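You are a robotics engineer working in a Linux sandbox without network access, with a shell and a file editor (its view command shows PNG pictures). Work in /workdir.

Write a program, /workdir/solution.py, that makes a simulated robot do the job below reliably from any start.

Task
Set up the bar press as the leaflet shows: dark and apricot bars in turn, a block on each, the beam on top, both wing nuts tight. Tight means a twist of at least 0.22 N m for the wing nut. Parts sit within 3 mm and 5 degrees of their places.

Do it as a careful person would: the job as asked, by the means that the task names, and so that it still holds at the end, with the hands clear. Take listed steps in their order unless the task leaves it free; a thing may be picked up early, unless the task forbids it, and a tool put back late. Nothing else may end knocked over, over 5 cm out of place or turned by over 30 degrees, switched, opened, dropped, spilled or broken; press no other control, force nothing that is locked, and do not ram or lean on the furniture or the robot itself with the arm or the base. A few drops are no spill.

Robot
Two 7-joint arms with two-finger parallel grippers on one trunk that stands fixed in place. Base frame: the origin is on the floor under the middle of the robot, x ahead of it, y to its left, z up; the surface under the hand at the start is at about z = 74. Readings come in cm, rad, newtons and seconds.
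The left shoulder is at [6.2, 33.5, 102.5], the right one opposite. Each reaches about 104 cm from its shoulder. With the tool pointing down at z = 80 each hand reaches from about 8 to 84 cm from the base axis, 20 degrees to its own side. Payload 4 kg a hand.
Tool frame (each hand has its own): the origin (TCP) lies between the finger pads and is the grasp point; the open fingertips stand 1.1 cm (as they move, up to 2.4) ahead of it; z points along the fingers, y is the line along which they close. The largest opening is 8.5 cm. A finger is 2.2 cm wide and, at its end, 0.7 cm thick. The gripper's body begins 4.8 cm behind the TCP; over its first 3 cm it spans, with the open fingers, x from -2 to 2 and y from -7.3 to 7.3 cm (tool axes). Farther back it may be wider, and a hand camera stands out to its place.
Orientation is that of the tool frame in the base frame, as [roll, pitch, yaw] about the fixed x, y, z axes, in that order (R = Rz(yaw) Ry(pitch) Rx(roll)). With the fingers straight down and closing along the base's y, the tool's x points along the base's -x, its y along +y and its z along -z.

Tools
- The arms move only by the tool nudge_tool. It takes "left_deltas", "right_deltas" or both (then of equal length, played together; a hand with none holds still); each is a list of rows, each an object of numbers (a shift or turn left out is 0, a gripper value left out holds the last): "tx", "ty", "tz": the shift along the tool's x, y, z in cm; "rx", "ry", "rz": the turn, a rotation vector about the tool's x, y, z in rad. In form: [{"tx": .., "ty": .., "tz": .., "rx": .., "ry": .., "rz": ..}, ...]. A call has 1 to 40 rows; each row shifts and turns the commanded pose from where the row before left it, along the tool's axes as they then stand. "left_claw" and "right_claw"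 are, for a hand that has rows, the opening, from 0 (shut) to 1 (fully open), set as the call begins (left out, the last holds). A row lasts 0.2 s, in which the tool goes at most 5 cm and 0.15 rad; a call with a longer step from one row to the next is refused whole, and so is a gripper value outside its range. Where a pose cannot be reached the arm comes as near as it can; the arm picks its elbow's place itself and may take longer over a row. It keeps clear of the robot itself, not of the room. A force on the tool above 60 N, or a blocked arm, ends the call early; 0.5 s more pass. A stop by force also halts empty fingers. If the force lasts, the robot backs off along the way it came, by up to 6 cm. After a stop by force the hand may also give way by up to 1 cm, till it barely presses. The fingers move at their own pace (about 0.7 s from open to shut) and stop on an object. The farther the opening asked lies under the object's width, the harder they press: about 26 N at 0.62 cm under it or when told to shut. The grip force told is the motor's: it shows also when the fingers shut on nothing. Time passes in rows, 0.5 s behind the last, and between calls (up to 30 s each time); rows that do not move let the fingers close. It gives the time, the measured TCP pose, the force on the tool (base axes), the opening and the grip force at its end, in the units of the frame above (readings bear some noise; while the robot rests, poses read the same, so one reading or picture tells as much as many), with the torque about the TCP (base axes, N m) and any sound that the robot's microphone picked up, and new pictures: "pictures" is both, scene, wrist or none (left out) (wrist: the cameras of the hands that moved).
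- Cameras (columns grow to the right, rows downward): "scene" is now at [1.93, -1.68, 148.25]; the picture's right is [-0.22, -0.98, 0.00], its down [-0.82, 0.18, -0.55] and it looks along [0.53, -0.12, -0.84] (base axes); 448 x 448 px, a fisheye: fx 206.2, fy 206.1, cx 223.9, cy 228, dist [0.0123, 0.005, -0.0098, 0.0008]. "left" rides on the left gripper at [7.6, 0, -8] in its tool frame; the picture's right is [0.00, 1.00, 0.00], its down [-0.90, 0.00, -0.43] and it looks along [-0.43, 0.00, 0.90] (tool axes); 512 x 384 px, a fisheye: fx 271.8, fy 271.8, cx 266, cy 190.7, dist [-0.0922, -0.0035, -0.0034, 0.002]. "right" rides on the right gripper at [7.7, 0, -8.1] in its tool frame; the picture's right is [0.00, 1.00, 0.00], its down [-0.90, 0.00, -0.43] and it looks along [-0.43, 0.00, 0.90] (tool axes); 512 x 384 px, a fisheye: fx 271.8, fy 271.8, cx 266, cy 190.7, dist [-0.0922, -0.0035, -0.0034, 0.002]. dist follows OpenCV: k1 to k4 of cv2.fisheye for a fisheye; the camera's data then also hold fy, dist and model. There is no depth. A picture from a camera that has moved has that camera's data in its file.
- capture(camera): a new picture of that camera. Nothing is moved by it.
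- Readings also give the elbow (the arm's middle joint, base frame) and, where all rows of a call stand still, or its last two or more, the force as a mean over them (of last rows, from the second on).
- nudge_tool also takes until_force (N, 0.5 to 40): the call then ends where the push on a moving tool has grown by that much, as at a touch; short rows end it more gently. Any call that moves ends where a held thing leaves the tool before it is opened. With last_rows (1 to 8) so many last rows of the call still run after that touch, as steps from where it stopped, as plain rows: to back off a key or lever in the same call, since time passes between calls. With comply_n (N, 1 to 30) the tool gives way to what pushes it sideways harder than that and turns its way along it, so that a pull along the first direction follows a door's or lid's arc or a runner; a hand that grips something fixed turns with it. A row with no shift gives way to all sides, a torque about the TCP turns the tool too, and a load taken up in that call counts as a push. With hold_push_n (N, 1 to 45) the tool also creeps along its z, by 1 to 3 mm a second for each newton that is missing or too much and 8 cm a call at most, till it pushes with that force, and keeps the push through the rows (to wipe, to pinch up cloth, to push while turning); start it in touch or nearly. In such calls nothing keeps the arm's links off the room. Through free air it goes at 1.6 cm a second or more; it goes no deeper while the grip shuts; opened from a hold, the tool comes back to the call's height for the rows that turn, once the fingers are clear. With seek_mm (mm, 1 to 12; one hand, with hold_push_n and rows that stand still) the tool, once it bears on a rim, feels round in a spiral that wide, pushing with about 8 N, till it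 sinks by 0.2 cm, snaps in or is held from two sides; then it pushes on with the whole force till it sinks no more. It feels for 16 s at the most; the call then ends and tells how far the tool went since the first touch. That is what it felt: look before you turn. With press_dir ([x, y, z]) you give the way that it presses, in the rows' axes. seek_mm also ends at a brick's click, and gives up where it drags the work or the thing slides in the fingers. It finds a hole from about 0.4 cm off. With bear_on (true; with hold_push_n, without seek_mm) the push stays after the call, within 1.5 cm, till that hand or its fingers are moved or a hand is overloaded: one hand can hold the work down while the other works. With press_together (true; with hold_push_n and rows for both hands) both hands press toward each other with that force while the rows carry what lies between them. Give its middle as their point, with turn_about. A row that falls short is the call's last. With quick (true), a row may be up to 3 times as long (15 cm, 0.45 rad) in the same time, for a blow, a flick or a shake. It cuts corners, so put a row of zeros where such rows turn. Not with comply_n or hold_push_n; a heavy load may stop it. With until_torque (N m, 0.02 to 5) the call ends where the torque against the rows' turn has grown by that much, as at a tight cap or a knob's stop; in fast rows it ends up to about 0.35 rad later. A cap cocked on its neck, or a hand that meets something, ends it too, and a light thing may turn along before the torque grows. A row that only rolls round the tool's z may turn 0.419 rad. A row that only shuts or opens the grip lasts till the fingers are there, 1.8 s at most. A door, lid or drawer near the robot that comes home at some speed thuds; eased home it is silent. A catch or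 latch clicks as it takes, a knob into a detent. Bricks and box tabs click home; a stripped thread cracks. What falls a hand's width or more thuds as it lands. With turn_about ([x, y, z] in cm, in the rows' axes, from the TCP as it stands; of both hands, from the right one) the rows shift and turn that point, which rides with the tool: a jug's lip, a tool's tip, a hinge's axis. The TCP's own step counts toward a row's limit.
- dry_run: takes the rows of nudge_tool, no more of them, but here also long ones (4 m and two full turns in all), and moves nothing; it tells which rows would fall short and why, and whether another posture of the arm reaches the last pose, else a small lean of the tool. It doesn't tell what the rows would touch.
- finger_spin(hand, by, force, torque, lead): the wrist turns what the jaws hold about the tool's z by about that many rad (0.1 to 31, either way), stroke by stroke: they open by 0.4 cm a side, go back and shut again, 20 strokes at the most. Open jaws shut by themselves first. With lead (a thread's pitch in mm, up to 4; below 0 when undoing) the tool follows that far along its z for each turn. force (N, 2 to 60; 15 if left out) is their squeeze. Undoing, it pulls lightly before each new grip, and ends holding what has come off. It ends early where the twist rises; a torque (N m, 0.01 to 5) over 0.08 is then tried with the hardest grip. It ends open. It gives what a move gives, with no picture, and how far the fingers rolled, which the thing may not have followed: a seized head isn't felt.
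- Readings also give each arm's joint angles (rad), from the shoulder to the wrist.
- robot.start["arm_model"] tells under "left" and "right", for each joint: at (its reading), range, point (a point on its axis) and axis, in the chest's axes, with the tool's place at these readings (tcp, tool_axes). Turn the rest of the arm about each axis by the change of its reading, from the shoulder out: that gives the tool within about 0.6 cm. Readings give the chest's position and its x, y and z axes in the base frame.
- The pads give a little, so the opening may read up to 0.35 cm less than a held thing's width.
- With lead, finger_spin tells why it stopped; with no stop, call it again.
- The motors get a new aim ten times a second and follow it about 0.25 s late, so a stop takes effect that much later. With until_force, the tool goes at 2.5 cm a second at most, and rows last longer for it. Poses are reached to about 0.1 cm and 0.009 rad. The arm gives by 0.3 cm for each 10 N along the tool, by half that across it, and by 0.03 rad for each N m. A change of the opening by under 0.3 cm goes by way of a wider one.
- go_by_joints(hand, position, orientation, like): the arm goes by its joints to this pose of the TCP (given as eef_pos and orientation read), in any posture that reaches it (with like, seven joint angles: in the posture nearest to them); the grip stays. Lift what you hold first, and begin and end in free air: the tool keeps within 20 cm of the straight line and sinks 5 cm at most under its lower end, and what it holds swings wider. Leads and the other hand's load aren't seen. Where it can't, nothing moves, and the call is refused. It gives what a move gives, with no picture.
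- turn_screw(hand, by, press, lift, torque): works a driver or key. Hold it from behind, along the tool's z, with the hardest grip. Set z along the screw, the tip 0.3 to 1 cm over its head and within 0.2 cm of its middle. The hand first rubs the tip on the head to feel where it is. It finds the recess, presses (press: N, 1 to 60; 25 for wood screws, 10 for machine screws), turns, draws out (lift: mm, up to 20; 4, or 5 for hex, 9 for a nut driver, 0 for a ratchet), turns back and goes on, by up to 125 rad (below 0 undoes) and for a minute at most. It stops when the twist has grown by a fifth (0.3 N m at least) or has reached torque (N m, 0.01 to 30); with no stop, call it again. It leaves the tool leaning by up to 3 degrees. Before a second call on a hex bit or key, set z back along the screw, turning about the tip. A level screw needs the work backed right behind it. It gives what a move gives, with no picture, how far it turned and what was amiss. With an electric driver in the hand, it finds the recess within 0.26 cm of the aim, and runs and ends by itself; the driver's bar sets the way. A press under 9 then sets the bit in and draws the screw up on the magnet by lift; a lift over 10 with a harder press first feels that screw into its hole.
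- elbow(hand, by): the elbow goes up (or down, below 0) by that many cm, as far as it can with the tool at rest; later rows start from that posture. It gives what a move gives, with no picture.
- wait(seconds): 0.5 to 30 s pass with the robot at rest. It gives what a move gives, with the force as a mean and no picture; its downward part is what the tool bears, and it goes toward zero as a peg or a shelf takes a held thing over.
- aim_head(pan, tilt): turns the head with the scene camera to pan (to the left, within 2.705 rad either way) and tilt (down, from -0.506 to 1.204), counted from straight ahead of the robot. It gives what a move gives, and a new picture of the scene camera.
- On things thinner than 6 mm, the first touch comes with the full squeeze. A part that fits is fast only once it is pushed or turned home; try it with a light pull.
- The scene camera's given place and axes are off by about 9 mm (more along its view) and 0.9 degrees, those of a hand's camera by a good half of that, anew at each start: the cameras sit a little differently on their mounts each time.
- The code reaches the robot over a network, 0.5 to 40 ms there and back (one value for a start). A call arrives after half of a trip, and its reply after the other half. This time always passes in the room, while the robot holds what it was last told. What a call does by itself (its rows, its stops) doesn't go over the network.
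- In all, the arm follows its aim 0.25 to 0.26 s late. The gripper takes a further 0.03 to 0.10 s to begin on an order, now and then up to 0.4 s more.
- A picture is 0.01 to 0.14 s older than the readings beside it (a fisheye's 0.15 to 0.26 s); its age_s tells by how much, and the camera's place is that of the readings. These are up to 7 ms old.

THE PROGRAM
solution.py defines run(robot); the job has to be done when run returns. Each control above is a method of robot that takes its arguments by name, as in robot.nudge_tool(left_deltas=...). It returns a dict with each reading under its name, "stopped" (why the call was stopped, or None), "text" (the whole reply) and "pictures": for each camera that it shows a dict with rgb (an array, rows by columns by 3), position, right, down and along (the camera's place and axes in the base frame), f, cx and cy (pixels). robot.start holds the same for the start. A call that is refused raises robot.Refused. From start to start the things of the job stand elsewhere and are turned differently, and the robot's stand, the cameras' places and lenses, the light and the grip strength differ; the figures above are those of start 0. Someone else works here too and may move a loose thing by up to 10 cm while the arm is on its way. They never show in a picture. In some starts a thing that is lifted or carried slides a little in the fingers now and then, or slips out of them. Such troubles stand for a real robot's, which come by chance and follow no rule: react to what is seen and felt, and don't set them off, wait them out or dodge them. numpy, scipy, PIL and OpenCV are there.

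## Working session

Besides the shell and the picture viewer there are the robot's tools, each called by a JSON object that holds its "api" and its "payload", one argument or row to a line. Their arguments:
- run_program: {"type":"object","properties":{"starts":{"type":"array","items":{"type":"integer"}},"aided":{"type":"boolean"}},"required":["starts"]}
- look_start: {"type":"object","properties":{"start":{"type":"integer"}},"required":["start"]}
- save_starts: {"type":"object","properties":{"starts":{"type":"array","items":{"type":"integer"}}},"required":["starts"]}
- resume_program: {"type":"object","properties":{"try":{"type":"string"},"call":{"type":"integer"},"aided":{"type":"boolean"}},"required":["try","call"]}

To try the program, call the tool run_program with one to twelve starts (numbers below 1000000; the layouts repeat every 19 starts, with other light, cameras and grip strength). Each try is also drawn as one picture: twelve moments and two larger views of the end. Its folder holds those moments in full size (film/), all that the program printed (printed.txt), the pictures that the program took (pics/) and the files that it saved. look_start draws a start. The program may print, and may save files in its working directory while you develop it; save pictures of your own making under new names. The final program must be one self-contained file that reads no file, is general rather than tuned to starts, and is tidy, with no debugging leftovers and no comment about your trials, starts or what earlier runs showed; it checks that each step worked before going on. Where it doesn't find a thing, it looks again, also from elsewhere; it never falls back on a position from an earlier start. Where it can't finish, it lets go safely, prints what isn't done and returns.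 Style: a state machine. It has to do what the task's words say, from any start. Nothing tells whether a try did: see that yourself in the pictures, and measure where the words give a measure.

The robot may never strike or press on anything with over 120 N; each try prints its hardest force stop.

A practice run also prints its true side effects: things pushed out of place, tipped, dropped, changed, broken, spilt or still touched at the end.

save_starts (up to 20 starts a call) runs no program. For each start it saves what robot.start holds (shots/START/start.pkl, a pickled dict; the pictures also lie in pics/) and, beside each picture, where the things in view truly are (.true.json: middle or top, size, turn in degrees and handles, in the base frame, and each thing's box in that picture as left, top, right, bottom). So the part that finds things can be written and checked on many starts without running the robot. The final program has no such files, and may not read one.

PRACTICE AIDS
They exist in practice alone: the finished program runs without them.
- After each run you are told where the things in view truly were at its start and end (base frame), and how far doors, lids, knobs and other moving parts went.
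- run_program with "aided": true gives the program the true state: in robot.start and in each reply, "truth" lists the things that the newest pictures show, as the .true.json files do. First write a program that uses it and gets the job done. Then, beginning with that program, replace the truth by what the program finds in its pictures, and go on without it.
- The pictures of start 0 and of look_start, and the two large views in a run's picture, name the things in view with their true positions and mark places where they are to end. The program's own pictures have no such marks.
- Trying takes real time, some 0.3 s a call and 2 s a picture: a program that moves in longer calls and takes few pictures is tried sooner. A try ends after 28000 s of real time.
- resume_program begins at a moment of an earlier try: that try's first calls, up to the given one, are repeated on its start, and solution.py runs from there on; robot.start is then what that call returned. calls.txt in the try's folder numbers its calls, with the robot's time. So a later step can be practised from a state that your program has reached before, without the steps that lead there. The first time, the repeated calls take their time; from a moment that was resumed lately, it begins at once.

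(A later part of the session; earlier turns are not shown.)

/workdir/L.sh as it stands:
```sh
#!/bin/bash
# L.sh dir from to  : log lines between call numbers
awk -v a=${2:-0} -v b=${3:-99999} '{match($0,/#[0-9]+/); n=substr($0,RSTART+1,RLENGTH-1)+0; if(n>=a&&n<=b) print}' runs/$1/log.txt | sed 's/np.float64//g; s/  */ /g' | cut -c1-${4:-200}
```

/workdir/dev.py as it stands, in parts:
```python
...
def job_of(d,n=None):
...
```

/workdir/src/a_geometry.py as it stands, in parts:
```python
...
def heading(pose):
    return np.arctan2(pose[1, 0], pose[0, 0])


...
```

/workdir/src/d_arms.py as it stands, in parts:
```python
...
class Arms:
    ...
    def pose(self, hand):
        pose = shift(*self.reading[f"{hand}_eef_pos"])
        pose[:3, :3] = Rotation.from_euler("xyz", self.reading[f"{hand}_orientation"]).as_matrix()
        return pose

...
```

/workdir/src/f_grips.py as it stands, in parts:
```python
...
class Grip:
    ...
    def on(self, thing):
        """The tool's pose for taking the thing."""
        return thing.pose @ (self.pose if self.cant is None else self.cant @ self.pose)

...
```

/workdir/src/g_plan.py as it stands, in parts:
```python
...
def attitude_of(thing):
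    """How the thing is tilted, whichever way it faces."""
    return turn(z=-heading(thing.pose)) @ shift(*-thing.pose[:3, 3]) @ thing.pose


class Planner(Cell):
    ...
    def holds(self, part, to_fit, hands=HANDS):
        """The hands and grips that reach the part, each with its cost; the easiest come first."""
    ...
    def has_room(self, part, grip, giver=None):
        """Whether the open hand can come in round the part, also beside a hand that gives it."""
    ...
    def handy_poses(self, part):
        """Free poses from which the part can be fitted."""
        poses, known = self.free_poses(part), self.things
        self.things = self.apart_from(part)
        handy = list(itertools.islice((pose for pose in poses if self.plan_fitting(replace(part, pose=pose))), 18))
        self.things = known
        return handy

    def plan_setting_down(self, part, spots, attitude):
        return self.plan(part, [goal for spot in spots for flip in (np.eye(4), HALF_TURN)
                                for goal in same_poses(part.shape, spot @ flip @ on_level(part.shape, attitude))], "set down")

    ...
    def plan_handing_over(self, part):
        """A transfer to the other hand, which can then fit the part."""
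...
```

```bash
cd /workdir; sed -n 1,310p src/h_job.py
```

```text
# ---------------------------------------------------------------- the job

STOCK = {"wall": 2, "plate": 5, "beam": 1, "apricot bar": 2, "block": 4, "dark bar": 2, "nut": 2}
THREAD_PITCH = 0.125
TIGHT_TWIST = 0.34
FIRM_TWIST = 0.27
PATIENCE = 110


class Job(Planner):
    """The state machine: each state is a method that gives the next one.

    survey > calibrate > take_stock > choose > inspect > pick > align > insert > press_home > choose ... > finish.
    A nut goes align > start_nut > tighten. A part that lies awkwardly goes by set_down, hand_over or drag.
    A setback leads to recover, and from there to search, restock, examine, resight or give_up.
    """

    def __init__(self, robot):
        super().__init__(robot)
        self.places, self.views, self.area = places(), [], None
        self.origins, self.phantoms, self.base_in_doubt = {}, [], False
        self.patience, self.setbacks, self.misses = PATIENCE, 0, 0

    def step(self, state):
        """Runs one state. Each state uses up some of the patience for the present place, a setback more."""
        self.patience -= 1
        try:
            if self.patience == 0:
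                raise Setback("this takes too many tries")
            return state()
        except (Setback, ArithmeticError, LookupError, ValueError) as setback:
            log("SETBACK", state.__name__, setback if isinstance(setback, Setback) else traceback.format_exc())
            print(f"Setback in {state.__name__}: {setback}.")
            self.setbacks += 1
            self.patience -= 5
            return self.recover if self.patience > -30 else None

    def open_places(self):
        return [place for place in self.places if place.part is None]

    def fitted(self):
        return [place.part for place in self.places if place.part]

    def loose(self, name):
        return [thing for thing in self.named(name) if thing not in self.fitted()]

    # ------------------------------------------------------------ looking about

    def survey(self):
        self.things = [TABLE, SHOULDER_BAR]
        self.arms.mounts.update(self.arms.given_mounts)
        self.views = self.sweep()
        self.base = self.find_one("base", WORK_AREA)
        self.base.pose = shift(*self.base.pose[:2, 3], MAT_Z + BASE_HEIGHT) @ turn(z=heading(self.base.pose) % np.pi)
        views = best_views(self.views, self.base, [], 12)
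        fit(self.base, views, (20, 14, 10, 6), FIXED_HEIGHT, colour=golden, calibrate=HANDS)
        fit(self.base, views, (4, 3, 2), FIXED_HEIGHT, calibrate=HANDS)
        behind = np.round(self.base.pose[:2, 3])[:, None] + ((6, 40), (-42, 42))
        self.things += find("leaflet", self.views, behind, self.things, 1)
        return self.calibrate

    def find_one(self, name, area):
        found = find(name, self.views, area, self.things, 1)
        if not found:
            raise Setback(f"the {name} is not to be seen")
        self.things += found
        return found[0]

    def calibrate(self):
        """Corrects the places of the hand cameras, till all their views of the base agree."""
        for hand in reversed(HANDS):
            self.views += self.look_round(self.base.pose[:3, 3], 27, [hand])
        views = best_views(self.views, self.base, [], 12)
        fit(self.base, views, (20, 14, 10, 6), colour=golden, calibrate=HANDS)
        fit(self.base, views, (4, 3), calibrate=HANDS)
        self.base.pose[2, 3] = MAT_Z + BASE_HEIGHT
        match = fit(self.base, views, (4, 3, 2, 2), ALL_FREE * (1, 1, 0, 1, 1, 1), calibrate=HANDS, axes=self.base.pose)
        log("calibrated", match, self.base.pose[:3, 3], heading(self.base.pose))
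        if match < 0.7:
            raise Setback("the views of the base do not agree")
        self.area = np.round(self.find_one("mat", WORK_AREA).pose[:2, 3])[:, None] + ((-20, 42), (-64, 48))
        self.things += find("tray", self.views, WORK_AREA, self.things, 1)
        return self.take_stock

    def take_stock(self):
        """Forgets the loose parts that the views do not show, and finds those that are missing."""
        for name, count in STOCK.items():
            for part in filter(self.is_gone, self.loose(name)):
                log("forgotten", name, part.middle)
                self.things.remove(part)
            self.things += find(name, self.views, self.area, self.things + self.phantoms, count - len(self.named(name)))
            log(name, [thing.middle.round(1).tolist() for thing in self.loose(name)])
            for part in self.loose(name)[:1] if KINDS[name].shape in RACKS else []:
                for rack in find_rack(part, self.views, self.things):
                    self.things = [thing for thing in self.things if thing.shape is not rack.shape] + [rack]
        return self.choose

    def is_gone(self, part):
        others = self.apart_from(part)
        in_view = len(best_views(self.views, part, neighbours(part, others, 12))) > 1
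        return in_view and refine(replace(part), self.views, others, FIXED_HEIGHT) < 0.6 * KINDS[part.name].least_match

    # ------------------------------------------------------------ fetching a part

    def choose(self):
        if not self.open_places():
            return self.finish
        if self.place is not self.open_places()[0]:
            self.place, self.part, self.transfer = self.open_places()[0], None, None
            self.patience, self.setbacks, self.phantoms, self.failures = PATIENCE, 0, [], Counter()
        name = self.place.name
        parts = [self.part] if self.part in self.things else self.loose(name)
        if not parts or self.misses and len(self.named(name)) < STOCK[name]:
            return self.search
        self.transfer = min(filter(None, map(self.plan_fitting, parts)), key=lambda plan: plan.cost, default=None)
        self.part, self.misses = self.transfer.thing if self.transfer else parts[0], 0
        return self.inspect

    def inspect(self):
        """Looks at the part from both sides, since it may have been moved, and plans how to take it."""
        part, name = self.part, self.part.name
        target = self.origins[name] = part.middle
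        hands, yaw = self.nearest_hands(target), 0.0
        if self.transfer:
            hand, tool = self.transfer.hand, self.transfer.grip.on(part)
            hands, yaw = (hand, other_hand(hand)), wrap(heading(tool) - self.arms.kinematics[hand].bearing(tool))
        poses = ((hand, self.vantage(hand, target, 17 + 1.3 * part.shape.high[0], (yaw, yaw / 2, 0), (0.26, 0.55, 0.8, 0, -0.3), side))
                 for hand in hands for side in (-8, 8, 0))
        self.views = [self.look_from(*pair) for pair in itertools.islice((pair for pair in poses if pair[1] is not None), 2)]
        self.things.remove(part)
        guesses = [replace(part)] + find(name, self.views, around(target, part.shape.high[0] + 5), self.things, 1)
        matches = [refine(guess, self.views, self.things, FIXED_HEIGHT) + 0.03 * rank for rank, guess in enumerate(guesses)]
        log("inspect", name, hands[0], np.array(matches), "moved by", guesses[np.argmax(matches)].middle - target)
        if max(matches) < 0.45:
            self.phantoms.append(part)
            raise Setback(f"the {name} is not where it was")
        return self.go_for(guesses[np.argmax(matches)])

    def go_for(self, part):
        self.part = part
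        self.things.append(part)
        if part.shape is WALL:
            turn_slots_right(part, self.views, neighbours(part, self.things, 12))
            refine(part, self.views, self.things, FIXED_HEIGHT)
        self.make_plan()
        return self.drag if self.transfer.purpose == "drag" else self.pick

    def drag(self):
        hand = self.transfer.hand
        self.travel(hand, shift(z=0.7) @ self.transfer.grip.on(self.part), 0)
        if not self.feel(hand, (0, 0, -1.3), 2.5, 0.15):
            raise Setback(f"the {self.part.name} is not where it was")
        self.arms.nudge({hand: [row for step in self.transfer.path for row in self.arms.steps(hand, step, 0.12)]}, until_force=20)
        log("  dragged", self.transfer.path[-1], self.arms.force(hand), self.arms.reading["stopped"] or "")
        self.part.pose = self.transfer.goal
        self.go(hand, [shift(z=3) @ self.arms.pose(hand)], speed=1)
        return self.search

    def pick(self):
        hand, grip, part = self.transfer.hand, self.transfer.grip, self.part
        roomy = part.shape is not PLATE and clearance(grip.hand(0.9), shift(z=0.1) @ grip.on(part), self.things) > 0.1
        self.travel(hand, grip.on(part) @ shift(z=-HOVER), grip.opening(0.7 if roomy else 0.45))
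        view, = self.arms.look(hand)
        seen, others = replace(part), neighbours(part, self.things, 12)
        match = fit(seen, [view], (8, 4, 2), FIXED_HEIGHT, others)
        log("  hover", match, seen.middle - part.middle, roomy)
        if match < 0.3 or np.linalg.norm(seen.middle - part.middle) > 0.4:
            raise Setback(f"the {part.name} is not where it was")
        fit(part, self.views + [view], (4, 2, 2), FIXED_HEIGHT, others)
        self.loads[hand] = self.grasp(hand, grip, part)
        self.things.remove(part)
        if part.shape is NUT and part.middle[2] > self.base.pose[2, 3] + SHOULDER_TOP and self.is_threaded():
            self.arms.roll(hand, max(0, 1.6 - self.arms.rolled(hand)), 0.12, until_torque=0.25)
            return self.tighten
        caught = self.feel(hand, (0, 0, HOVER), 12, 0.5)
        self.check_load()
        if caught:
            self.let_go(self.held(hand).pose, 0.45)
            raise Setback(f"the {part.name} is caught on something")
        return self.examine if self.transfer.purpose == "hand over" else self.onward()

    def grasp(self, hand, grip, part):
        """Goes in from just behind the part and shuts the fingers on it. Gives the part in the tool's frame."""
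        tool = grip.on(part)
        if part.shape is NUT or grip.width > 7:
            self.arms.settle(hand, tool @ shift(z=-2.2), np.zeros(3))
        else:
            self.arms.move({hand: [tool @ shift(z=-2.2)]}, speed=0.5, until_force=6)
        to_ground = 0.25 * (part.shape is PLATE and grip.width > 1)
        self.feel(hand, ((tool - self.arms.pose(hand))[:3, 3] @ tool[:3, 2] + to_ground) * tool[:3, 2], 6, 0.4 - to_ground)
        log("  at grip", (inverse(tool) @ self.arms.pose(hand))[:3, 3], self.arms.force(hand), self.arms.reading["stopped"] or "")
        if gap(tool, self.arms.pose(hand))[0] > 0.5:
            raise Setback(f"the fingers met something before the {part.name}")
        self.arms.set_opening(hand, 0)
        log("  closed", (inverse(tool) @ self.arms.pose(hand))[:3, 3], self.arms.force(hand), self.arms.opening(hand), self.arms.reading[f"{hand}_gripper_force"])
        if not grip.spans(self.arms.opening(hand)):
            raise Setback(f"the {part.name} is not between the fingers")
        x, _, z = (inverse(self.arms.pose(hand)) @ tool)[:3, 3]
        return replace(part, pose=shift(x, 0, z) @ inverse(grip.pose))

    def onward(self):
        return {"fit": self.align, "set down": self.set_down, "hand over": self.hand_over}[self.transfer.purpose]

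    def has_grip(self):
        return self.transfer.grip.spans(self.arms.opening(self.transfer.hand))

    def check_load(self):
        if not self.has_grip():
            raise Setback(f"the {self.part.name} has slipped out of the fingers")

    def carry(self, goal):
        """Takes the load to a pose, with care over the last cm of the way down. Tells whether it got there freely."""
        hand = self.transfer.hand
        self.travel(hand, shift(z=2) @ goal)
        self.check_load()
        touched = self.feel(hand, (0, 0, -2), 4, 0.5)
        self.check_load()
        return not touched

    def let_go(self, pose, gap_each_side):
        """Opens the fingers and draws them back; the part is then taken to be at the pose."""
        hand = self.transfer.hand
        self.arms.set_opening(hand, self.transfer.grip.opening(gap_each_side))
        self.part = replace(self.loads.pop(hand), pose=pose)
        self.things.append(self.part)
        self.go(hand, [self.arms.pose(hand) @ shift(z=-3)], speed=1.5)

    def set_down(self):
        hand, goal = self.transfer.hand, self.transfer.goal
        self.carry(shift(z=-0.3) @ goal @ inverse(self.loads[hand].pose))
        log("  set down", (self.held(hand).pose - goal)[:3, 3], goal[:3, 3], goal[2, 2])
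        self.let_go(goal, 0.7)
        return self.choose if self.patience > 0 else self.finish

    def examine(self):
        """The free hand sees how the part sits in the fingers, and the way on is planned for that."""
        hand, other = self.transfer.hand, other_hand(self.transfer.hand)
        load = self.loads[hand]
        offers = [offering(hand, roll, lean) for lean in (0.8, 0.4) for roll in (0, np.pi, np.pi / 2, -np.pi / 2)]
        self.travel(hand, max(offers, key=lambda tool: self.can_offer(hand, tool, replace(load, pose=tool @ load.pose))))
        views, held, fingers = self.arms.look(hand), self.held(hand), self.arms.body(hand)
        for yaws in ((1.5, 1.2, 0.9), (2.4, 2.1, 1.8)):
            pose = self.vantage(other, held.middle, 22, SIDES[other] * np.array(yaws), (0.8, 0.6), also=[held, fingers])
            if pose is not None:
                views.append(self.look_from(other, pose, alone=False))
        self.park(other)
        self.check_load()
        guesses = [replace(load, pose=fingers.pose @ shift(x, 0, z) @ turn(y=pitch) @ load.pose)
                   for x, z, pitch in itertools.product((0, -0.6, 0.6), (0, 0.6), (0, -0.15, 0.15))]
        matches = [fit(guess, views, (9, 6, 4, 2, 2), IN_FINGERS, [fingers], axes=fingers.pose) for guess in guesses]
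        if max(matches) > 0.4:
            held = guesses[np.argmax(matches)]
        log("examined", len(views), max(matches), (inverse(fingers.pose) @ held.pose @ inverse(load.pose))[:3, 3], rotation_vector(inverse(fingers.pose) @ held.pose @ inverse(load.pose)))
        if held.shape is WALL:
            turn_slots_right(held, views, [fingers])
        load.pose = min(same_poses(load.shape, inverse(fingers.pose) @ held.pose), key=lambda pose: round(pose[2, 2], 3))
        self.part = self.held(hand)
        self.make_plan()
        return self.onward()

    def hand_over(self):
        giver, taker = self.transfer.hand, other_hand(self.transfer.hand)
        self.travel(giver, self.transfer.goal @ self.transfer.grip.pose)
        self.check_load()
        part, fingers = right_way_up(self.held(giver)), self.arms.body(giver)
        onward = self.plan_fitting(part, fingers)
        if not onward:
            raise Setback(f"the {taker} hand cannot take the {part.name} over")
        log("  taker", onward.cost, onward.grip.pose[:3, 3], onward.grip.pose[:3, 2], onward.grip.on(part)[:3, 2])
        self.travel(taker, onward.grip.on(part) @ shift(z=-STAND_OFF), onward.grip.opening(0.55), alone=False)
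        self.go(taker, [onward.grip.on(part) @ shift(z=-HOVER)], speed=2, until_force=6)
        match = fit(part, self.arms.look(taker), (6, 3, 2), ALL_FREE * 0.03, [fingers])
        log("  hover", match, part.middle - self.held(giver).middle)
        self.check_load()
        load = self.grasp(taker, onward.grip, part)
        self.arms.set_opening(giver, self.transfer.grip.opening(0.5))
        self.loads, self.transfer = {taker: load}, onward
        self.go(giver, [self.arms.pose(giver) @ shift(z=-STAND_OFF)], speed=1.5)
        self.check_load()
        return self.examine

    # ------------------------------------------------------------ fitting a part

    def seat(self):
        """The place in the base's frame. Plates, bars and blocks go by the walls, which have some play."""
        if self.place.name in ("wall", "beam", "nut"):
            return self.place.seat
        walls = [(inverse(self.base.pose) @ place.part.pose - place.seat)[:3, 3] for place in self.places[:2]]
        x, y, _ = np.mean(walls, axis=0)
        return shift(x, y) @ self.place.seat @ turn(z=(walls[1][0] - walls[0][0]) / (2 * GROOVE_Y))

    def tool_at(self, height, offset=np.eye(4)):
        """The tool's pose with its load that far above the seat, and offset in the base's axes."""
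        load, seat = self.loads[self.transfer.hand], self.seat()
        middle = shift(*seat[:3, 3])
        seats = same_poses(load.shape, self.base.pose @ shift(z=height) @ middle @ offset @ inverse(middle) @ seat)
        if load.shape is NUT:
            seats = [shift(*(seats[0] - self.transfer.goal)[:3, 3]) @ self.transfer.goal]
        return min(seats, key=lambda seat: gap(seat, self.transfer.goal)[1]) @ inverse(load.pose)

    def height(self):
        """How far the load is above its seat."""
        return self.held(self.transfer.hand).pose[2, 3] - (self.base.pose @ self.place.seat)[2, 3]

    def move_base(self, pose):
        for part in self.fitted():
            part.pose = pose @ inverse(self.base.pose) @ part.pose
        self.base.pose = pose

    def measure(self):
```

```bash
cd /workdir; sed -n 311,600p src/h_job.py
```

```text
        """Fits the load, the base and its walls to a picture taken just above the place."""
        hand = self.transfer.hand
        view, = self.arms.look(hand)
        self.check_load()
        held, base = self.held(hand), replace(self.base)
        before = held.pose  # dev
        match = fit(held, [view], (6, 3, 2), np.array([0.01, 0.03, 0.01, 0, 0.001, 0.004]), axes=view.tool)
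        log("  load", match, (inverse(view.tool) @ held.pose @ inverse(before) @ view.tool)[:3, 3] * 10, rotation_vector(inverse(view.tool) @ held.pose @ inverse(before) @ view.tool) * 1000)
        if match < 0.33 and not self.setbacks and held.shape is not NUT:
            raise Setback(f"the {held.name} seems to have shifted in the fingers")
        self.loads[hand].pose = inverse(view.tool) @ held.pose
        match = fit(base, [view], (6, 3, 2), FIXED_HEIGHT * 0.03, self.fitted() + [held])
        log("  base", match, (inverse(self.base.pose) @ base.pose)[:3, 3] * 10, heading(inverse(self.base.pose) @ base.pose) * 1000)
        if match < 0.45:
            self.base_in_doubt = True
            raise Setback("the base is not where it was")
        self.move_base(base.pose)
        for place in self.places[:2]:
            if place.part:
                place.part.pose = self.base.pose @ place.seat
                others = [part for part in self.fitted() if part is not place.part] + [held, self.base]
                fit(place.part, [view], (4, 2, 2), FIXED_HEIGHT * 0.05, others)
                log("  wall", (inverse(self.base.pose @ place.seat) @ place.part.pose)[:3, 3] * 10, heading(inverse(self.base.pose @ place.seat) @ place.part.pose) * 1000)

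    def align(self):
        if not self.carry(self.tool_at(self.place.entry + self.place.dip + 0.7, self.place.slant)):
            raise Setback(f"the {self.part.name} met the press too early")
        return self.start_nut if self.place.name == "nut" else self.insert

    def enter(self):
        """Tries the spots round the place one by one, till the load sinks in."""
        hand, place = self.transfer.hand, self.place
        rim = place.entry + place.dip
        for count, (x, y) in enumerate(place.probes):
            if count % 3 == 0:
                self.measure()
            leading = self.seat()[:3, 3] + (WALL.high[0] * (place.name == "wall"), 0, 0)
            tip = apply(inverse(self.tool_at(0)) @ self.base.pose, leading)
            if self.arms.settle(hand, self.tool_at(rim + 0.3, shift(x, y) @ place.slant), tip):
                log_state(f"settled {x, y}")
                self.feel(hand, (0, 0, -0.8), 2.5, 0.15)
            log_state("entered")
            self.check_load()
            if self.height() < rim - 0.3:
                return
            if self.height() > rim + 0.2:
                raise Setback(f"the {place.name} met the press too early")
            self.arms.nudge({hand: self.arms.steps(hand, (0, 0, 0.5), 0.5)})
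        raise Setback(f"the {place.name} does not go in")

    def insert(self):
        place = self.place
        self.enter()
        if place.name == "wall":
            self.lower_wall()
        else:
            self.lower(self.transfer.goal[2, 3] - (self.base.pose @ place.seat)[2, 3] if place.drop else -0.3)
        self.let_go(self.base.pose @ self.seat(), 0.3)
        return self.press_home

    def lower(self, height):
        self.feel(self.transfer.hand, (0, 0, height - self.height()), 5, 0.2)
        log_state("seated")

    def lower_wall(self):
        """With one end in the groove, the wall slides to the groove's end, and is then set level, down and outward."""
        hand = self.transfer.hand
        for _ in range(3):
            self.feel(hand, 0.7 * self.base.pose[:3, 0], 2.5, 0.1)
            log_state("slid")
            ahead = (self.held(hand).pose - self.tool_at(0) @ self.loads[hand].pose)[:3, 3]
            self.arms.move({hand: [shift(*ahead - (0, 0, 0.35)) @ self.tool_at(0)]}, speed=0.3, until_force=4)
            log_state("level")
            self.lower(-0.3)
            if self.height() < 0.25:
                self.feel(hand, 0.25 * (self.base.pose @ self.place.seat)[:3, 1], 2.0, 0.1)
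                return
            self.arms.nudge({hand: self.arms.steps(hand, (0, 0, 0.25), 0.25)})
        raise Setback("the wall does not go down into its groove")

    def press_home(self):
        """Presses on the part with shut fingers, and so feels whether it is at the right height."""
        hand, part = self.transfer.hand, self.part
        self.arms.set_opening(hand, 0)
        tips = np.array([(x, 0, fingertip_reach(0)) for x in (-1.1, 1.1)])
        top = apply(part.pose, (0, 0, part.shape.high[2]))[2]

        def standing():
            return apply(self.arms.pose(hand), tips)[:, 2].min() - top

        self.feel(hand, (0, 0, -standing() - 0.5), 5, 0.3)
        height = standing()
        log("  pressed", height)
        if abs(height) > 0.25:
            raise Setback(f"the {part.name} is not seated")
        self.place.part = part
        self.go(hand, [shift(z=3) @ self.arms.pose(hand)], speed=1.5)
        return self.choose

    # ------------------------------------------------------------ the nuts

    def start_nut(self):
        hand, arms = self.transfer.hand, self.arms
        arms.roll(hand, -2.5 - arms.rolled(hand))
        self.transfer.goal = self.held(hand).pose
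        self.measure()
        arms.settle(hand, self.tool_at(self.place.entry + 0.4), self.loads[hand].pose[:3, 3])
        log_state("settled")
        touched = self.feel(hand, (0, 0, -0.9), 2.5, 0.15)
        log_state("touched")
        self.check_load()
        if not touched or self.height() > self.place.entry + 0.25:
            raise Setback("the nut does not sit on the stud")
        arms.roll(hand, 4.1, 0.25, hold_push_n=3)
        log_state("turned")
        if not self.is_threaded():
            raise Setback("the nut's thread has not caught")
        return self.tighten

    def is_threaded(self):
        """Tries the nut with a light pull."""
        holds = self.feel(self.transfer.hand, (0, 0, 0.4), 3, 0.1)
        self.check_load()
        return holds

    def twist(self):
        """The torque with which the nut resists."""
        hand = self.transfer.hand
        return -self.arms.torque(hand) @ self.arms.pose(hand)[:3, 2]

    def tighten(self):
        """Half a turn a stroke, following the thread, until the twist is high, or stays firm as the base turns along."""
        hand, arms = self.transfer.hand, self.arms
        height, turned, firm = self.height(), np.pi, 0
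        self.part = self.held(hand)
        del self.loads[hand]
        for _ in range(30):
            sink = np.clip(height, 0, THREAD_PITCH * turned / (2 * np.pi))
            height -= sink
            arms.set_opening(hand, 5.4)
            back = np.pi if arms.rolled(hand) > 0 else 0
            arms.nudge({hand: [{"tz": sink}] + [{"rz": -back / 8}] * 8})
            arms.set_opening(hand, 0)
            self.check_load()
            before = arms.pose(hand)
            stopped = arms.roll(hand, np.pi, 0.4 if height > 0.25 else 0.12, until_torque=0.25)
            turned = abs(rotation_vector(inverse(before) @ arms.pose(hand))[2])
            log("  stroke", height, turned, bool(stopped), arms.opening(hand), arms.force(hand), arms.torque(hand), arms.joints(hand))
            for _ in range(10 if stopped or self.twist() > 0.12 else 0):
                arms.nudge({hand: [{"rz": 0.05}] + [{}] * 3})
                log("    twist", self.twist(), arms.opening(hand), arms.force(hand))
                firm += self.twist() > FIRM_TWIST
                if self.twist() > TIGHT_TWIST or firm > 5:
                    return self.leave_nut(height)
        raise Setback("the nut does not get tight")

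    def leave_nut(self, height):
        hand = self.transfer.hand
        if height > 0.45:
            raise Setback("the nut is stuck above the beam")
        self.arms.set_opening(hand, 5.4)
        self.place.part = replace(self.part, pose=self.base.pose @ self.place.seat)
        self.things.append(self.place.part)
        self.go(hand, [self.arms.pose(hand) @ shift(z=-4)], speed=1.5)
        return self.choose

    # ------------------------------------------------------------ setbacks and the end

    def back_away(self, hand):
        if hand in self.loads:
            goal = shift(z=3) @ self.arms.pose(hand)
        else:
            goal = self.arms.pose(hand) @ shift(z=-3)
            if self.arms.opening(hand) > 0.1:
                self.arms.set_opening(hand, self.arms.opening(hand) + 0.6)
        if self.arms.move({hand: [goal]}, speed=1.5):  # the first move after a slip ends at once
            self.go(hand, [goal], speed=1.5)

    def recover(self):
        """Backs away, and goes on from what the hands still hold."""
        self.arms.wait()
        if self.transfer:
            self.failures[self.transfer.hand, self.transfer.grip] += 0.5
        if self.loads and not self.has_grip():
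            self.part, self.loads = self.held(self.transfer.hand), {}
            log("lost at", self.part.middle)
        for hand in sorted(self.busy, key=lambda hand: (hand in self.loads, hand)):
            self.back_away(hand)
        if self.patience <= 0:
            return self.give_up
        if self.place is None:
            return self.survey
        if self.place.part:
            return self.choose
        if self.loads:
            return self.resight if self.base_in_doubt or self.setbacks % 3 == 2 else self.examine
        return self.restock if self.setbacks % 4 == 3 or self.misses == 1 else self.search

    def sight_base(self, views):
        """Moves the base, with all that is fitted, to where the views show it."""
        guesses = [replace(self.base)] + find("base", views, around(self.base.middle, 26), self.named("mat"), 1)
        matches = [refine(guess, views, self.fitted(), FIXED_HEIGHT) for guess in guesses]
        log("sight base", matches, [guess.middle - self.base.middle for guess in guesses])
        if max(matches) > 0.5:
            poses = same_poses(BASE, guesses[np.argmax(matches)].pose)
            self.move_base(min(poses, key=lambda pose: gap(pose, self.base.pose)[1]))
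        self.base_in_doubt = False

    def resight(self):
        """The free hand sees anew where the base stands."""
        self.sight_base(self.look_round(self.base.pose[:3, 3], 27, [other_hand(self.transfer.hand)]))
        return self.examine

    def restock(self):
        for hand in HANDS:
            self.park(hand)
        self.views = self.sweep()
        self.sight_base(self.views)
        return self.take_stock

    def search(self):
        """Looks round the spot where the part was last, or farther off after a miss. It may lie anyhow."""
        name, angle = self.place.name, 2.4 * self.misses
        self.things, self.transfer = self.apart_from(self.part), None
        spot = self.part.middle if self.part else self.origins.get(name, self.base.middle)
        centre = np.r_[(spot[:2] + 13 * min(self.misses, 1) * np.array([np.cos(angle), np.sin(angle)])).clip(*self.area.T), MAT_Z + 2.6]
        self.views = self.look_round(centre, 24, sides=SIX_SIDES)
        seats = {place: self.base.pose @ place.seat for place in self.open_places() if place.name == name}
        hints = [seat for seat in seats.values() if np.linalg.norm((seat[:3, 3] - centre)[:2]) < 10]
        if name == "nut":
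            hints = [seat @ shift(z=z) @ turn(z=yaw) for seat in hints for z in (0.3, 0.9) for yaw in np.arange(0, np.pi, np.pi / 8)]
        hints += [thing.pose for thing in find(name, self.views, around(centre, 18), self.things, 1)]
        part = locate(name, self.views, centre, self.things, hints)
        self.misses = 0 if part else self.misses + 1
        if not part:
            raise Setback(f"no {name} is to be seen")
        for place, seat in seats.items():
            seated = any(np.all(np.array(gap(pose, seat)) < (0.5, 0.15)) for pose in same_poses(part.shape, part.pose))
            if seated and name not in ("wall", "nut") and self.failures[place] < 2:
                self.place, self.part = place, part
                return self.reach_seat
        return self.go_for(right_way_up(part))

    def reach_seat(self):
        """Brings a hand over a part that has fallen into its place."""
        self.failures[self.place] += 1
        self.part.pose = self.base.pose @ self.seat()
        self.things.append(self.part)
        self.transfer = self.plan_fitting(replace(self.part, pose=shift(z=6) @ self.part.pose))
        if not self.transfer:
            raise Setback(f"no hand reaches the {self.part.name} in its place")
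        self.travel(self.transfer.hand, self.transfer.goal @ self.transfer.grip.pose @ shift(z=-3), 0)
        return self.press_home

    def give_up(self):
        """Puts what the hand holds down on a clear spot of the mat, or else right where it is."""
        if not self.loads:
            return self.finish
        hand = self.transfer.hand
        self.part = self.held(hand)
        transfer = self.plan_setting_down(self.part, self.free_poses(self.part), attitude_of(self.part))
        if transfer and self.patience > -12:
            self.transfer = transfer
            return self.set_down
        self.feel(hand, (0, 0, TABLE_Z - lowest(self.part.shape, self.part.pose)), 4)
        self.let_go(self.held(hand).pose, 0.5)
        return self.finish

    def finish(self):
        for hand in HANDS:
            self.park(hand)

    def report(self):
        missing = Counter(place.name for place in self.open_places())
        if missing:
            print("Not done: " + ", ".join(f"{count} x {name}" for name, count in missing.items()) + " not fitted.")
        else:
            print("The press is set up and both wing nuts are tight.")


def run(robot):
    job = Job(robot)
    state = job.survey
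    while state:
        state = job.step(state)
    job.report()
```

```bash
cd /workdir; cp -r src /tmp/src_bak7; cat > t24.py <<'E'
exec(open('dev.py').read())
job=job_of('runs/035_start38',191)
p=job.part; print(p.name,p.middle,p.pose[:3,:3], p in job.things, job.loads)
H=[h for h in job.holds(p,False) if job.has_room(p,h[1])]
print(len(H))
for h,g,c in H[:12]: print(h,round(c,2),g.width,g.pose[:3,3],g.pose[:3,2], g.on(p)[:3,2])
t=time.time(); print(job.plan_handing_over(p), time.time()-t)
spots=job.handy_poses(p); print(len(spots))
print(job.plan_setting_down(p,spots,attitude_of(p)))
for t in job.things: print(t.name,t.middle, round(heading(t.pose),2))
E
python t24.py; ./L.sh 035_start38 150 260 200
```

```text
wall [76.32 27.57 74.51] [[ 0.14 -0.01  0.99]
 [ 0.99  0.   -0.14]
 [-0.    1.    0.01]] True {}
2
left 1.17 4.4 [4.   1.92 2.2 ] [ 0. -1.  0.] [ 0.01 -0.   -1.  ]
left 1.17 4.4 [4.   1.92 2.2 ] [ 0. -1.  0.] [ 0.01 -0.   -1.  ]
Transfer(thing=Thing(name='wall', shape=<__main__.Shape object at 0x7f93cf0b1450>, pose=array([[ 0.14, -0.01,  0.99, 74.14],
       [ 0.99,  0.  , -0.14, 27.88],
       [-0.  ,  1.  ,  0.01, 74.49],
       [ 0.  ,  0.  ,  0.  ,  1.  ]])), hand='left', grip=Grip(pose=array([[ 1.  ,  0.  ,  0.  ,  4.  ],
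       [ 0.  ,  0.  , -1.  ,  1.92],
       [ 0.  ,  1.  ,  0.  ,  2.2 ],
       [ 0.  ,  0.  ,  0.  ,  1.  ]]), width=4.4, cost=1.0, cant=None), goal=array([[ 1.  , -0.  ,  0.  , 38.  ],
       [ 0.  ,  0.72, -0.7 ,  0.15],
       [-0.  ,  0.7 ,  0.72, 93.08],
       [ 0.  ,  0.  ,  0.  ,  1.  ]]), cost=np.float64(4.204140517667145), purpose='hand over', path=None) 1.240278720855713
18
Transfer(thing=Thing(name='wall', shape=<__main__.Shape object at 0x7f93cf0b1450>, pose=array([[ 0.14, -0.01,  0.99, 74.14],
       [ 0.99,  0.  , -0.14, 27.88],
       [-0.  ,  1.  ,  0.01, 74.49],
       [ 0.  ,  0.  ,  0.  ,  1.  ]])), hand='left', grip=Grip(pose=array([[ 1.  ,  0.  ,  0.  ,  4.  ],
       [ 0.  ,  0.  , -1.  ,  1.92],
       [ 0.  ,  1.  ,  0.  ,  2.2 ],
       [ 0.  ,  0.  ,  0.  ,  1.  ]]), width=4.4, cost=1.0, cant=None), goal=array([[ 1.  ,  0.  ,  0.  , 42.67],
       [-0.  ,  0.01, -1.  , 34.53],
       [-0.  ,  1.  ,  0.01, 75.91],
       [ 0.  ,  0.  ,  0.  ,  1.  ]]), cost=np.float64(1.1797370395082751), purpose='set down', path=None)
table [69.5  0.  72. ] 0.0
shoulder bar [ 5.5   0.   86.85] 0.0
base [61.8  -4.83 80.67] 0.0
leaflet [90.73  4.67 85.46] -1.53
mat [53.39 -4.07 74.7 ] 1.54
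tray [ 63.48 -32.06  76.  ] 1.53
rack [65.87 20.67 76.2 ] 1.53
plate [53.14 18.6  77.6 ] 1.54
plate [46.42 18.7  77.6 ] 1.54
plate [56.52 18.5  77.6 ] 1.54
plate [49.8  18.64 77.6 ] 1.53
plate [43.01 18.77 77.6 ] 1.54
rack [49.77 18.7  76.1 ] 1.53
beam [44.92 -3.69 76.2 ] 1.54
apricot bar [ 73.4  -40.77  75.91] 2.97
apricot bar [ 62.13 -38.9   76.8 ] 1.87
block [ 40.42 -41.72  77.2 ] 0.78
block [36.41 -9.58 77.2 ] 1.58
block [ 35.56 -23.15  77.2 ] 1.54
block [ 55.62 -51.43  75.55] 2.98
dark bar [ 48.87 -32.7   76.4 ] 1.64
dark bar [ 43.66 -21.91  76.4 ] 0.12
nut [ 51.64 -15.83  76.48] -0.49
nut [38.27 -0.83 76.48] 1.57
wall [61.77 -0.32 79.  ] 0.0
wall [76.32 27.57 74.51] 1.43
[335s #152] inspect wall left [0.6 0.62] moved by [-0.04 -0.07 0. ]
[335s #152] slots [-1.2, 12.4]
[335s #152] plan fit left 1.0 0.261 at [68.22 20.49 78.1 ] tilt 0.0 grip [0.21 0. 5.01] [-0.12 0. -0.99]
[346s #156] hover 0.885 [ 0.07 -0.05 0. ] True
[350s #158] at grip [-0.07 0. 0.04] [-0.1 0.1 -0.5] 
[351s #159] closed [-0.05 0.01 -0.03] [-0.7 0.5 -0.4] 0.99 40.7
[353s #160] INJECT l
[358s #165] SETBACK align the wall has slipped out of the fingers
[358s #165] > recover
[359s #166] lost at [68.21 20.02 86.76]
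[361s #167] > search
[382s #185] locate wall 0 [(2, 1.9, 0.87, 3.45, 0.0, [76.3, 21.6, 74.5]), (5, 1.9, 0.87, 3.44, 0.0, [76.3, 21.6, 74.5]), (1, 1.9, 0.86, 3.45, 0.0, [76.3, 21.6, 74.5])]
[382s #185] slots [-0.4, -4.9]
[382s #185] plan drag left 0.0 0.327 at [76.32 21.57 74.51] tilt 89.447 grip [-0. 2.97 2.23] [ 0. -1. -0.01]
[382s #185] > drag
[438s #190] dragged [0. 3. 0.] [-1.4 -0.4 4. ] 
[440s #191] > search
[463s #209] locate wall 0 [(2, 2.06, 0.89, 3.92, 0.0, [76.1, 27.6, 74.6]), (0, 2.06, 0.89, 3.92, 0.0, [76.1, 27.6, 74.6]), (1, 2.06, 0.88, 3.91, 0.0, [76.1, 27.6, 74.6])]
[463s #209] slots [-2.0, -5.1]
[463s #209] plan drag left 0.0 0.133 at [76.13 27.58 74.56] tilt 88.377 grip [0.01 2.97 2.28] [-0. -1. -0.03]
[463s #209] > drag
[516s #214] dragged [0. 3. 0.] [ 0. -0.6 2.3] 
[518s #215] > search
[543s #233] locate wall 0 [(5, 2.06, 0.91, 3.8, 0.0, [76.0, 33.6, 74.6]), (1, 2.05, 0.92, 3.79, 0.0, [76.0, 33.6, 74.6]), (6, 2.05, 0.91, 3.8, 0.0, [76.0, 33.6, 74.6])]
[543s #233] slots [0.0, -4.5]
[543s #233] plan drag left 0.0 1.29 at [76.02 33.61 74.59] tilt 89.629 grip [0.52 2.88 1.71] [-0.21 -0.96 0.2 ]
[543s #233] > drag
[592s #238] dragged [2.12 2.12 0. ] [-1.3 -2.5 7.3] 
[593s #239] > search
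[616s #257] locate wall 0 [(1, 2.05, 0.92, 3.76, 0.0, [80.3, 38.0, 74.5]), (0, 2.05, 0.92, 3.76, 0.0, [80.3, 38.0, 74.5]), (3, 2.05, 0.92, 3.76, 0.0, [80.3, 38.0, 74.5])]
[616s #257] slots [-0.6, -4.0]
[616s #257] plan drag left 0.0 1.29 at [80.28 38.03 74.54] tilt 88.941 grip [-0.5 2.86 1.74] [ 0.21 -0.96 0.19]
[616s #257] > drag
```

```bash
cd /workdir; for d in runs/035_start*; do grep -H -A6 -E "plan (hand over|set down) (left|right) 3.6" $d/log.txt | grep -E "plan|at grip|closed|SETBACK" | sed 's/runs\/035_start//; s/log.txt//' | cut -c1-190; done
```

```text
40/:[688s #332]   plan hand over left 3.6 5.261 at [53.54 27.42 77.51] tilt 84.467 grip [3.   2.28 1.8 ] [ 0. -1.  0.]
40/-[738s #339]   at grip [-0.18 -0.01  0.09] [ 0.3 -0.6 -0.3] 
40/-[739s #340]   closed [-0.09  0.06  0.1 ] [-1.1 -0.9 -0.4] 3.63 41.6
40/:[756s #351]   plan hand over left 3.6 2.966 at [38.6  -1.63 94.38] tilt 44.474 grip [3.3  2.22 1.8 ] [ 0. -1. -0.]
40/-[782s #358]   at grip [-0.09 -0.06 -0.02] [ 0.  -0.3  0.5] 
40/-[783s #359]   closed [ 0.   -0.04 -0.08] [0.7 0.  0. ] 0.32 36.5
41/:[512s #231]   plan hand over left 3.6 5.108 at [51.91 35.96 75.54] tilt 89.383 grip [-3.    2.28  1.8 ] [ 0. -1.  0.]
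41/-[555s #237]   at grip [-0.02 -0.13  0.16] [ 0.   0.1 -0.2] 
41/-[556s #238]   closed [-0.04 -0.14  0.1 ] [-0.3  0.8  2.3] 3.66 28.0
41/:[580s #250]   plan hand over left 3.6 3.222 at [38.94 -1.55 94.34] tilt 135.985 grip [-3.09  2.19  1.8 ] [-0. -1.  0.]
41/-[605s #257]   at grip [0.1  0.09 0.01] [0.3 0.1 0.1] 
41/-[606s #258]   closed [ 0.09  0.02 -0.08] [ 0.2 -0.9  0.9] 0.33 22.9
44/:[373s #185]   plan hand over left 3.6 5.272 at [37.4  42.9  75.58] tilt 87.899 grip [3.98 1.17 1.8 ] [-0.64 -0.77  0.  ]
44/-[408s #186] SETBACK pick the left arm was stopped in row 25 (left hand): the arm was blocked; the commanded pose is now the measured one
44/-[412s #190] SETBACK recover the left arm was stopped in row 2 (left hand): the arm was blocked; the commanded pose is now the measured one
44/-[416s #194] SETBACK recover the left arm was stopped in row 2 (left hand): the arm was blocked (forearm on something outside); the commanded pose is now the measured one
46/:[593s #264]   plan hand over left 3.6 5.363 at [42.44 34.23 75.56] tilt 88.164 grip [-3.    2.28  1.8 ] [ 0. -1.  0.]
46/-[636s #270]   at grip [-0.05  0.12  0.18] [-0.1  0.3 -0.5] 
46/-[637s #271]   closed [-0.02 -0.06 -0.21] [ 0.7 -0.5  9.1] 0.0 18.1
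46/-[637s #271] SETBACK pick the plate is not between the fingers
46/:[666s #292]   plan hand over left 3.6 5.481 at [41.13 34.06 75.55] tilt 89.327 grip [ 3.   -2.28  1.8 ] [ 0.  1. -0.]
46/-[709s #298]   at grip [-0.11 -0.01  0.2 ] [-0.3 -0.5  0.6] 
46/-[710s #299]   closed [-0.12 -0.08  0.1 ] [0.5 0.2 4.2] 3.61 27.8
46/-[715s #301] SETBACK examine the left arm was stopped in row 11 (left hand): the held thing left the tool; the commanded pose is now the measured one
46/:[871s #399]   plan hand over left 3.6 5.538 at [42.23 32.04 75.53] tilt 89.661 grip [3.   2.28 1.8 ] [ 0. -1.  0.]
46/-[915s #405]   at grip [-0.17 -0.    0.23] [0.4 0.6 1.7] 
46/-[916s #406]   closed [-0.14  0.04  0.11] [-1.2  0.6  5. ] 3.63 27.9
46/:[938s #417]   plan hand over left 3.6 3.224 at [38.97 -1.46 94.4 ] tilt 44.302 grip [3.2  2.12 1.8 ] [-0. -1.  0.]
46/-[962s #424]   at grip [-0.    0.01 -0.13] [ 0.2 -0.8 -0.3] 
46/-[963s #425]   closed [-0.   -0.02 -0.13] [ 0.4 -0.3 -0.1] 0.28 22.8
49/:[384s #193]   plan set down left 3.6 1.794 at [60.21 17.08 75.59] tilt 88.899 grip [ 0.   -2.28  1.8 ] [-0.  1. -0.]
49/-[435s #200]   at grip [-0.09  0.1   0.23] [-0.9  0.   1.9] 
49/-[437s #201]   closed [-0.17  0.14  0.1 ] [0.1 0.4 2.4] 3.6 27.9
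49/:[462s #213]   plan set down right 3.6 1.169 at [45.34 13.46 75.63] tilt 91.101 grip [-0.   -2.28  1.8 ] [ 0.  1. -0.]
49/-[510s #220]   at grip [0.11 0.01 0.18] [0.2 1.  0.8] 
49/-[511s #221]   closed [ 0.15  0.18 -0.18] [ 0.9 -0.7  5.1] 0.0 18.0
49/-[511s #221] SETBACK pick the plate is not between the fingers
49/:[544s #244]   plan hand over right 3.6 5.117 at [43.82 12.5  75.61] tilt 89.871 grip [ 3.   -2.28  1.8 ] [-0.  1. -0.]
49/-[595s #251]   at grip [0.09 0.07 0.17] [-0.3  0.7  0.2] 
49/-[596s #252]   closed [0.12 0.04 0.13] [-0.8 -1.2  0.9] 3.58 27.8
49/:[621s #264]   plan hand over right 3.6 3.233 at [45.32  1.6  94.45] tilt 136.1 grip [ 3.15 -2.13  1.8 ] [-0.  1. -0.]
49/-[644s #271]   at grip [ 0.05  0.01 -0.09] [ 0.3 -0.2 -0.2] 
49/-[645s #272]   closed [ 0.05 -0.03 -0.1 ] [0.2 1.1 0. ] 0.28 22.9
```

```bash
cd /workdir; for s in 41 42 43; do echo == $s; grep -E "plan |SETBACK|INJECT|dragged|END" runs/035_start$s/log.txt | cut -c1-170 | tail -32; done
```

```text
== 41
[328s #158] INJECT l
[333s #163] SETBACK align the plate has slipped out of the fingers
[360s #183]   plan drag left 0.0 0.0 at [51.7  28.06 76.29] tilt 62.663 grip [ 0.02 -2.33  3.01] [-0.01  0.89 -0.46]
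[411s #188]   dragged [0. 3. 0.] [-0.2 -0.5 -0.1] 
[434s #207]   plan drag left 0.0 0.0 at [51.97 30.2  75.52] tilt 89.227 grip [-0.02 -2.59  1.83] [ 0.01  1.   -0.01]
[486s #212]   dragged [0. 3. 0.] [-0.4 -0.9  4.3] 
[512s #231]   plan hand over left 3.6 5.108 at [51.91 35.96 75.54] tilt 89.383 grip [-3.    2.28  1.8 ] [ 0. -1.  0.]
[580s #250]   plan hand over left 3.6 3.222 at [38.94 -1.55 94.34] tilt 135.985 grip [-3.09  2.19  1.8 ] [-0. -1.  0.]
[631s #271]   plan fit right 0.3 0.127 at [42.    1.75 94.3 ] tilt 46.42 grip [0.33 0.   4.25] [-0.11 -0.   -0.99]
[675s #295]   plan fit left 0.3 0.079 at [45.75 28.88 77.6 ] tilt 0.0 grip [ 0.   -0.    4.21] [-0.  0. -1.]
[692s #303] INJECT m
[701s #309] SETBACK align the plate has slipped out of the fingers
[726s #329]   plan drag left 0.0 1.498 at [49.31 17.08 79.61] tilt 0.178 grip [-0.72  0.01  5.94] [ 0.29 -0.   -0.96]
[772s #334]   dragged [-1.15  2.77  0.  ] [0.  0.6 0.7] 
[800s #353]   plan drag right 0.0 1.493 at [48.87 18.31 77.94] tilt 89.342 grip [-0.53 -2.49  2.34] [ 0.22  0.95 -0.22]
[859s #359]   dragged [1.15 2.77 0.  ] [-0.8  0.5 -0.7] 
[889s #379]   plan drag right 0.0 0.088 at [48.82 21.15 75.48] tilt 89.307 grip [-0.   -2.62  1.83] [ 0.    1.   -0.01]
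[948s #385]   dragged [-3.  0.  0.] [1.7 0.8 5.6] 
[978s #405]   plan drag right 0.0 0.083 at [43.14 21.32 75.5 ] tilt 89.829 grip [-0.01  2.62  1.81] [ 0. -1. -0.]
[1034s #411]   dragged [3. 0. 0.] [-1.   0.   2.8] 
[1063s #431]   plan drag right 0.0 0.091 at [48.66 21.07 75.49] tilt 89.349 grip [ 0.01 -2.62  1.83] [-0.    1.   -0.01]
[1122s #437]   dragged [-3.  0.  0.] [ 1.8 -0.1  3.6] 
[1153s #458]   plan drag right 0.0 0.083 at [43.   21.13 75.53] tilt 88.983 grip [-0.    2.63  1.85] [ 0.   -1.   -0.02]
[1211s #464]   dragged [3. 0. 0.] [-1.6 -0.7  4.9] 
[1241s #484]   plan drag right 0.0 0.087 at [48.7  20.92 75.49] tilt 89.711 grip [-0.02 -2.64  1.81] [ 0.01  1.   -0.01]
[1300s #490]   dragged [-3.  0.  0.] [ 0.6 -0.3  4. ] 
[1331s #511]   plan drag right 0.0 0.08 at [43.06 21.03 75.5 ] tilt 89.806 grip [-0.01  2.61  1.81] [ 0. -1. -0.]
[1387s #517]   dragged [3. 0. 0.] [-0.6 -0.1  4.9] 
[1417s #537]   plan drag right 0.0 0.089 at [48.62 20.94 75.48] tilt 89.897 grip [ 0.02 -2.62  1.8 ] [-0.01  1.   -0.  ]
[1476s #543]   dragged [-3.  0.  0.] [ 0.6 -0.5  3.3] 
[1506s #563]   plan drag right 0.0 0.183 at [42.98 21.   75.49] tilt 89.537 grip [ 0.01 -2.62  1.82] [-0.    1.   -0.01]
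[1506s #563] END 3
== 42
[118s #46]   plan fit left 1.0 0.003 at [66.21 21.04 78.1 ] tilt 0.0 grip [ 0.   -0.    5.02] [-0.  0. -1.]
[175s #80]   plan fit left 1.0 0.003 at [61.37 20.96 78.1 ] tilt 0.0 grip [-0.    0.    5.02] [ 0.  0. -1.]
[238s #116]   plan fit right 0.3 0.004 at [44.39 18.51 77.6 ] tilt 0.0 grip [ 0.   -0.    4.21] [-0.  0. -1.]
[250s #124] INJECT m
[258s #130] SETBACK align the plate has slipped out of the fingers
[290s #151]   plan drag left 0.0 0.0 at [51.7  19.13 78.54] tilt 0.012 grip [-0.   -0.    6.04] [ 0.  0. -1.]
[341s #156]   dragged [3. 0. 0.] [-1.   0.4  0.4] 
[366s #175] SETBACK search there is no way to take the plate
[426s #196] SETBACK search there is no way to take the plate
[501s #226] SETBACK inspect there is no way to take the plate
[535s #247] SETBACK search there is no way to take the plate
[595s #268] SETBACK search there is no way to take the plate
[654s #289] SETBACK search there is no way to take the plate
[727s #319] SETBACK inspect there is no way to take the plate
[762s #340] SETBACK search there is no way to take the plate
[818s #361] SETBACK search there is no way to take the plate
[876s #382] SETBACK search there is no way to take the plate
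[948s #412] SETBACK inspect there is no way to take the plate
[980s #433] SETBACK search there is no way to take the plate
[1040s #454] SETBACK search there is no way to take the plate
[1079s #458] END 2
== 43
[345s #157] INJECT a
[357s #163] SETBACK align the wall has slipped out of the fingers
[380s #183]   plan fit right 1.0 0.062 at [44.31  3.03 79.49] tilt 3.342 grip [-0.    0.    5.02] [ 0.  0. -1.]
[465s #218]   plan fit right 0.3 0.183 at [40.9  23.96 77.6 ] tilt 0.0 grip [ 0.   -0.    4.21] [-0.  0. -1.]
[514s #249]   plan fit right 0.3 0.273 at [37.5 24.  77.6] tilt 0.0 grip [ 0.   -0.    4.21] [-0.  0. -1.]
[526s #257] INJECT h
[528s #258] SETBACK align the right arm was stopped in row 7 (right hand): the held thing left the tool; the commanded pose is now the measured one
[557s #279]   plan drag right 0.0 0.32 at [35.91 24.36 77.21] tilt 81.488 grip [-0.   -2.58  2.19] [ 0.    0.99 -0.15]
[612s #285]   dragged [3. 0. 0.] [ 0.5  0.4 -0.2] 
[641s #305]   plan drag right 0.0 0.32 at [35.91 24.35 77.17] tilt 80.951 grip [-0.02  2.57  2.21] [ 0.01 -0.99 -0.16]
[698s #311]   dragged [3. 0. 0.] [ 0.1  0.4 -0.3] 
[728s #331]   plan drag right 0.0 0.32 at [35.92 24.36 77.17] tilt 80.792 grip [ 0.03 -2.59  2.22] [-0.01  0.99 -0.16]
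[779s #337]   dragged [2.77 1.15 0.  ] [-0.4 -0.4  0.1] 
[808s #357]   plan drag right 0.0 0.32 at [35.94 24.39 77.18] tilt 80.301 grip [-0.02  2.58  2.24] [ 0.01 -0.99 -0.17]
[860s #363]   dragged [3. 0. 0.] [-0.1 -1.1 -0.3] 
[889s #383]   plan drag right 0.0 0.32 at [35.95 24.4  77.16] tilt 79.709 grip [ 0.02 -2.56  2.26] [-0.01  0.98 -0.18]
[946s #389]   dragged [2.77 1.15 0.  ] [0.5 0.1 0. ] 
[976s #409]   plan drag right 0.0 0.32 at [35.98 24.49 77.18] tilt 81.969 grip [-0.01  2.58  2.16] [ 0.   -0.99 -0.14]
[1026s #415]   dragged [3. 0. 0.] [0.1 0.6 0. ] 
[1055s #435]   plan drag right 0.0 0.32 at [36.   24.5  77.14] tilt 80.607 grip [-0.02  2.59  2.23] [ 0.01 -0.99 -0.16]
[1112s #441]   dragged [2.77 1.15 0.  ] [-1.  -0.3  0.2] 
[1141s #461]   plan drag right 0.0 0.32 at [36.   24.54 77.14] tilt 82.447 grip [-0.01 -2.57  2.14] [ 0.    0.99 -0.13]
[1198s #468]   dragged [3. 0. 0.] [ 0.7 -1.  -0.7] 
[1230s #489]   plan drag right 0.0 0.32 at [36.04 24.55 77.16] tilt 80.764 grip [-0.02  2.58  2.22] [ 0.01 -0.99 -0.16]
[1280s #495]   dragged [2.77 1.15 0.  ] [ 0.8  0.  -0.2] 
[1308s #515]   plan drag right 0.0 0.32 at [36.05 24.59 77.17] tilt 80.743 grip [ 0.   -2.6   2.22] [-0.    0.99 -0.16]
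[1360s #521]   dragged [3. 0. 0.] [-0.4  0.2  0. ] 
[1389s #541]   plan drag right 0.0 0.319 at [36.07 24.58 77.15] tilt 80.479 grip [ 0.01 -2.57  2.23] [-0.    0.99 -0.17]
[1446s #547]   dragged [2.77 1.15 0.  ] [0.1 0.3 0.5] 
[1475s #567]   plan drag right 0.0 0.319 at [36.1  24.61 77.16] tilt 79.76 grip [-0.   -2.57  2.26] [ 0.    0.98 -0.18]
[1525s #573]   dragged [2.77 1.15 0.  ] [ 0.5 -0.6  0.8] 
[1527s #574] END 3
```

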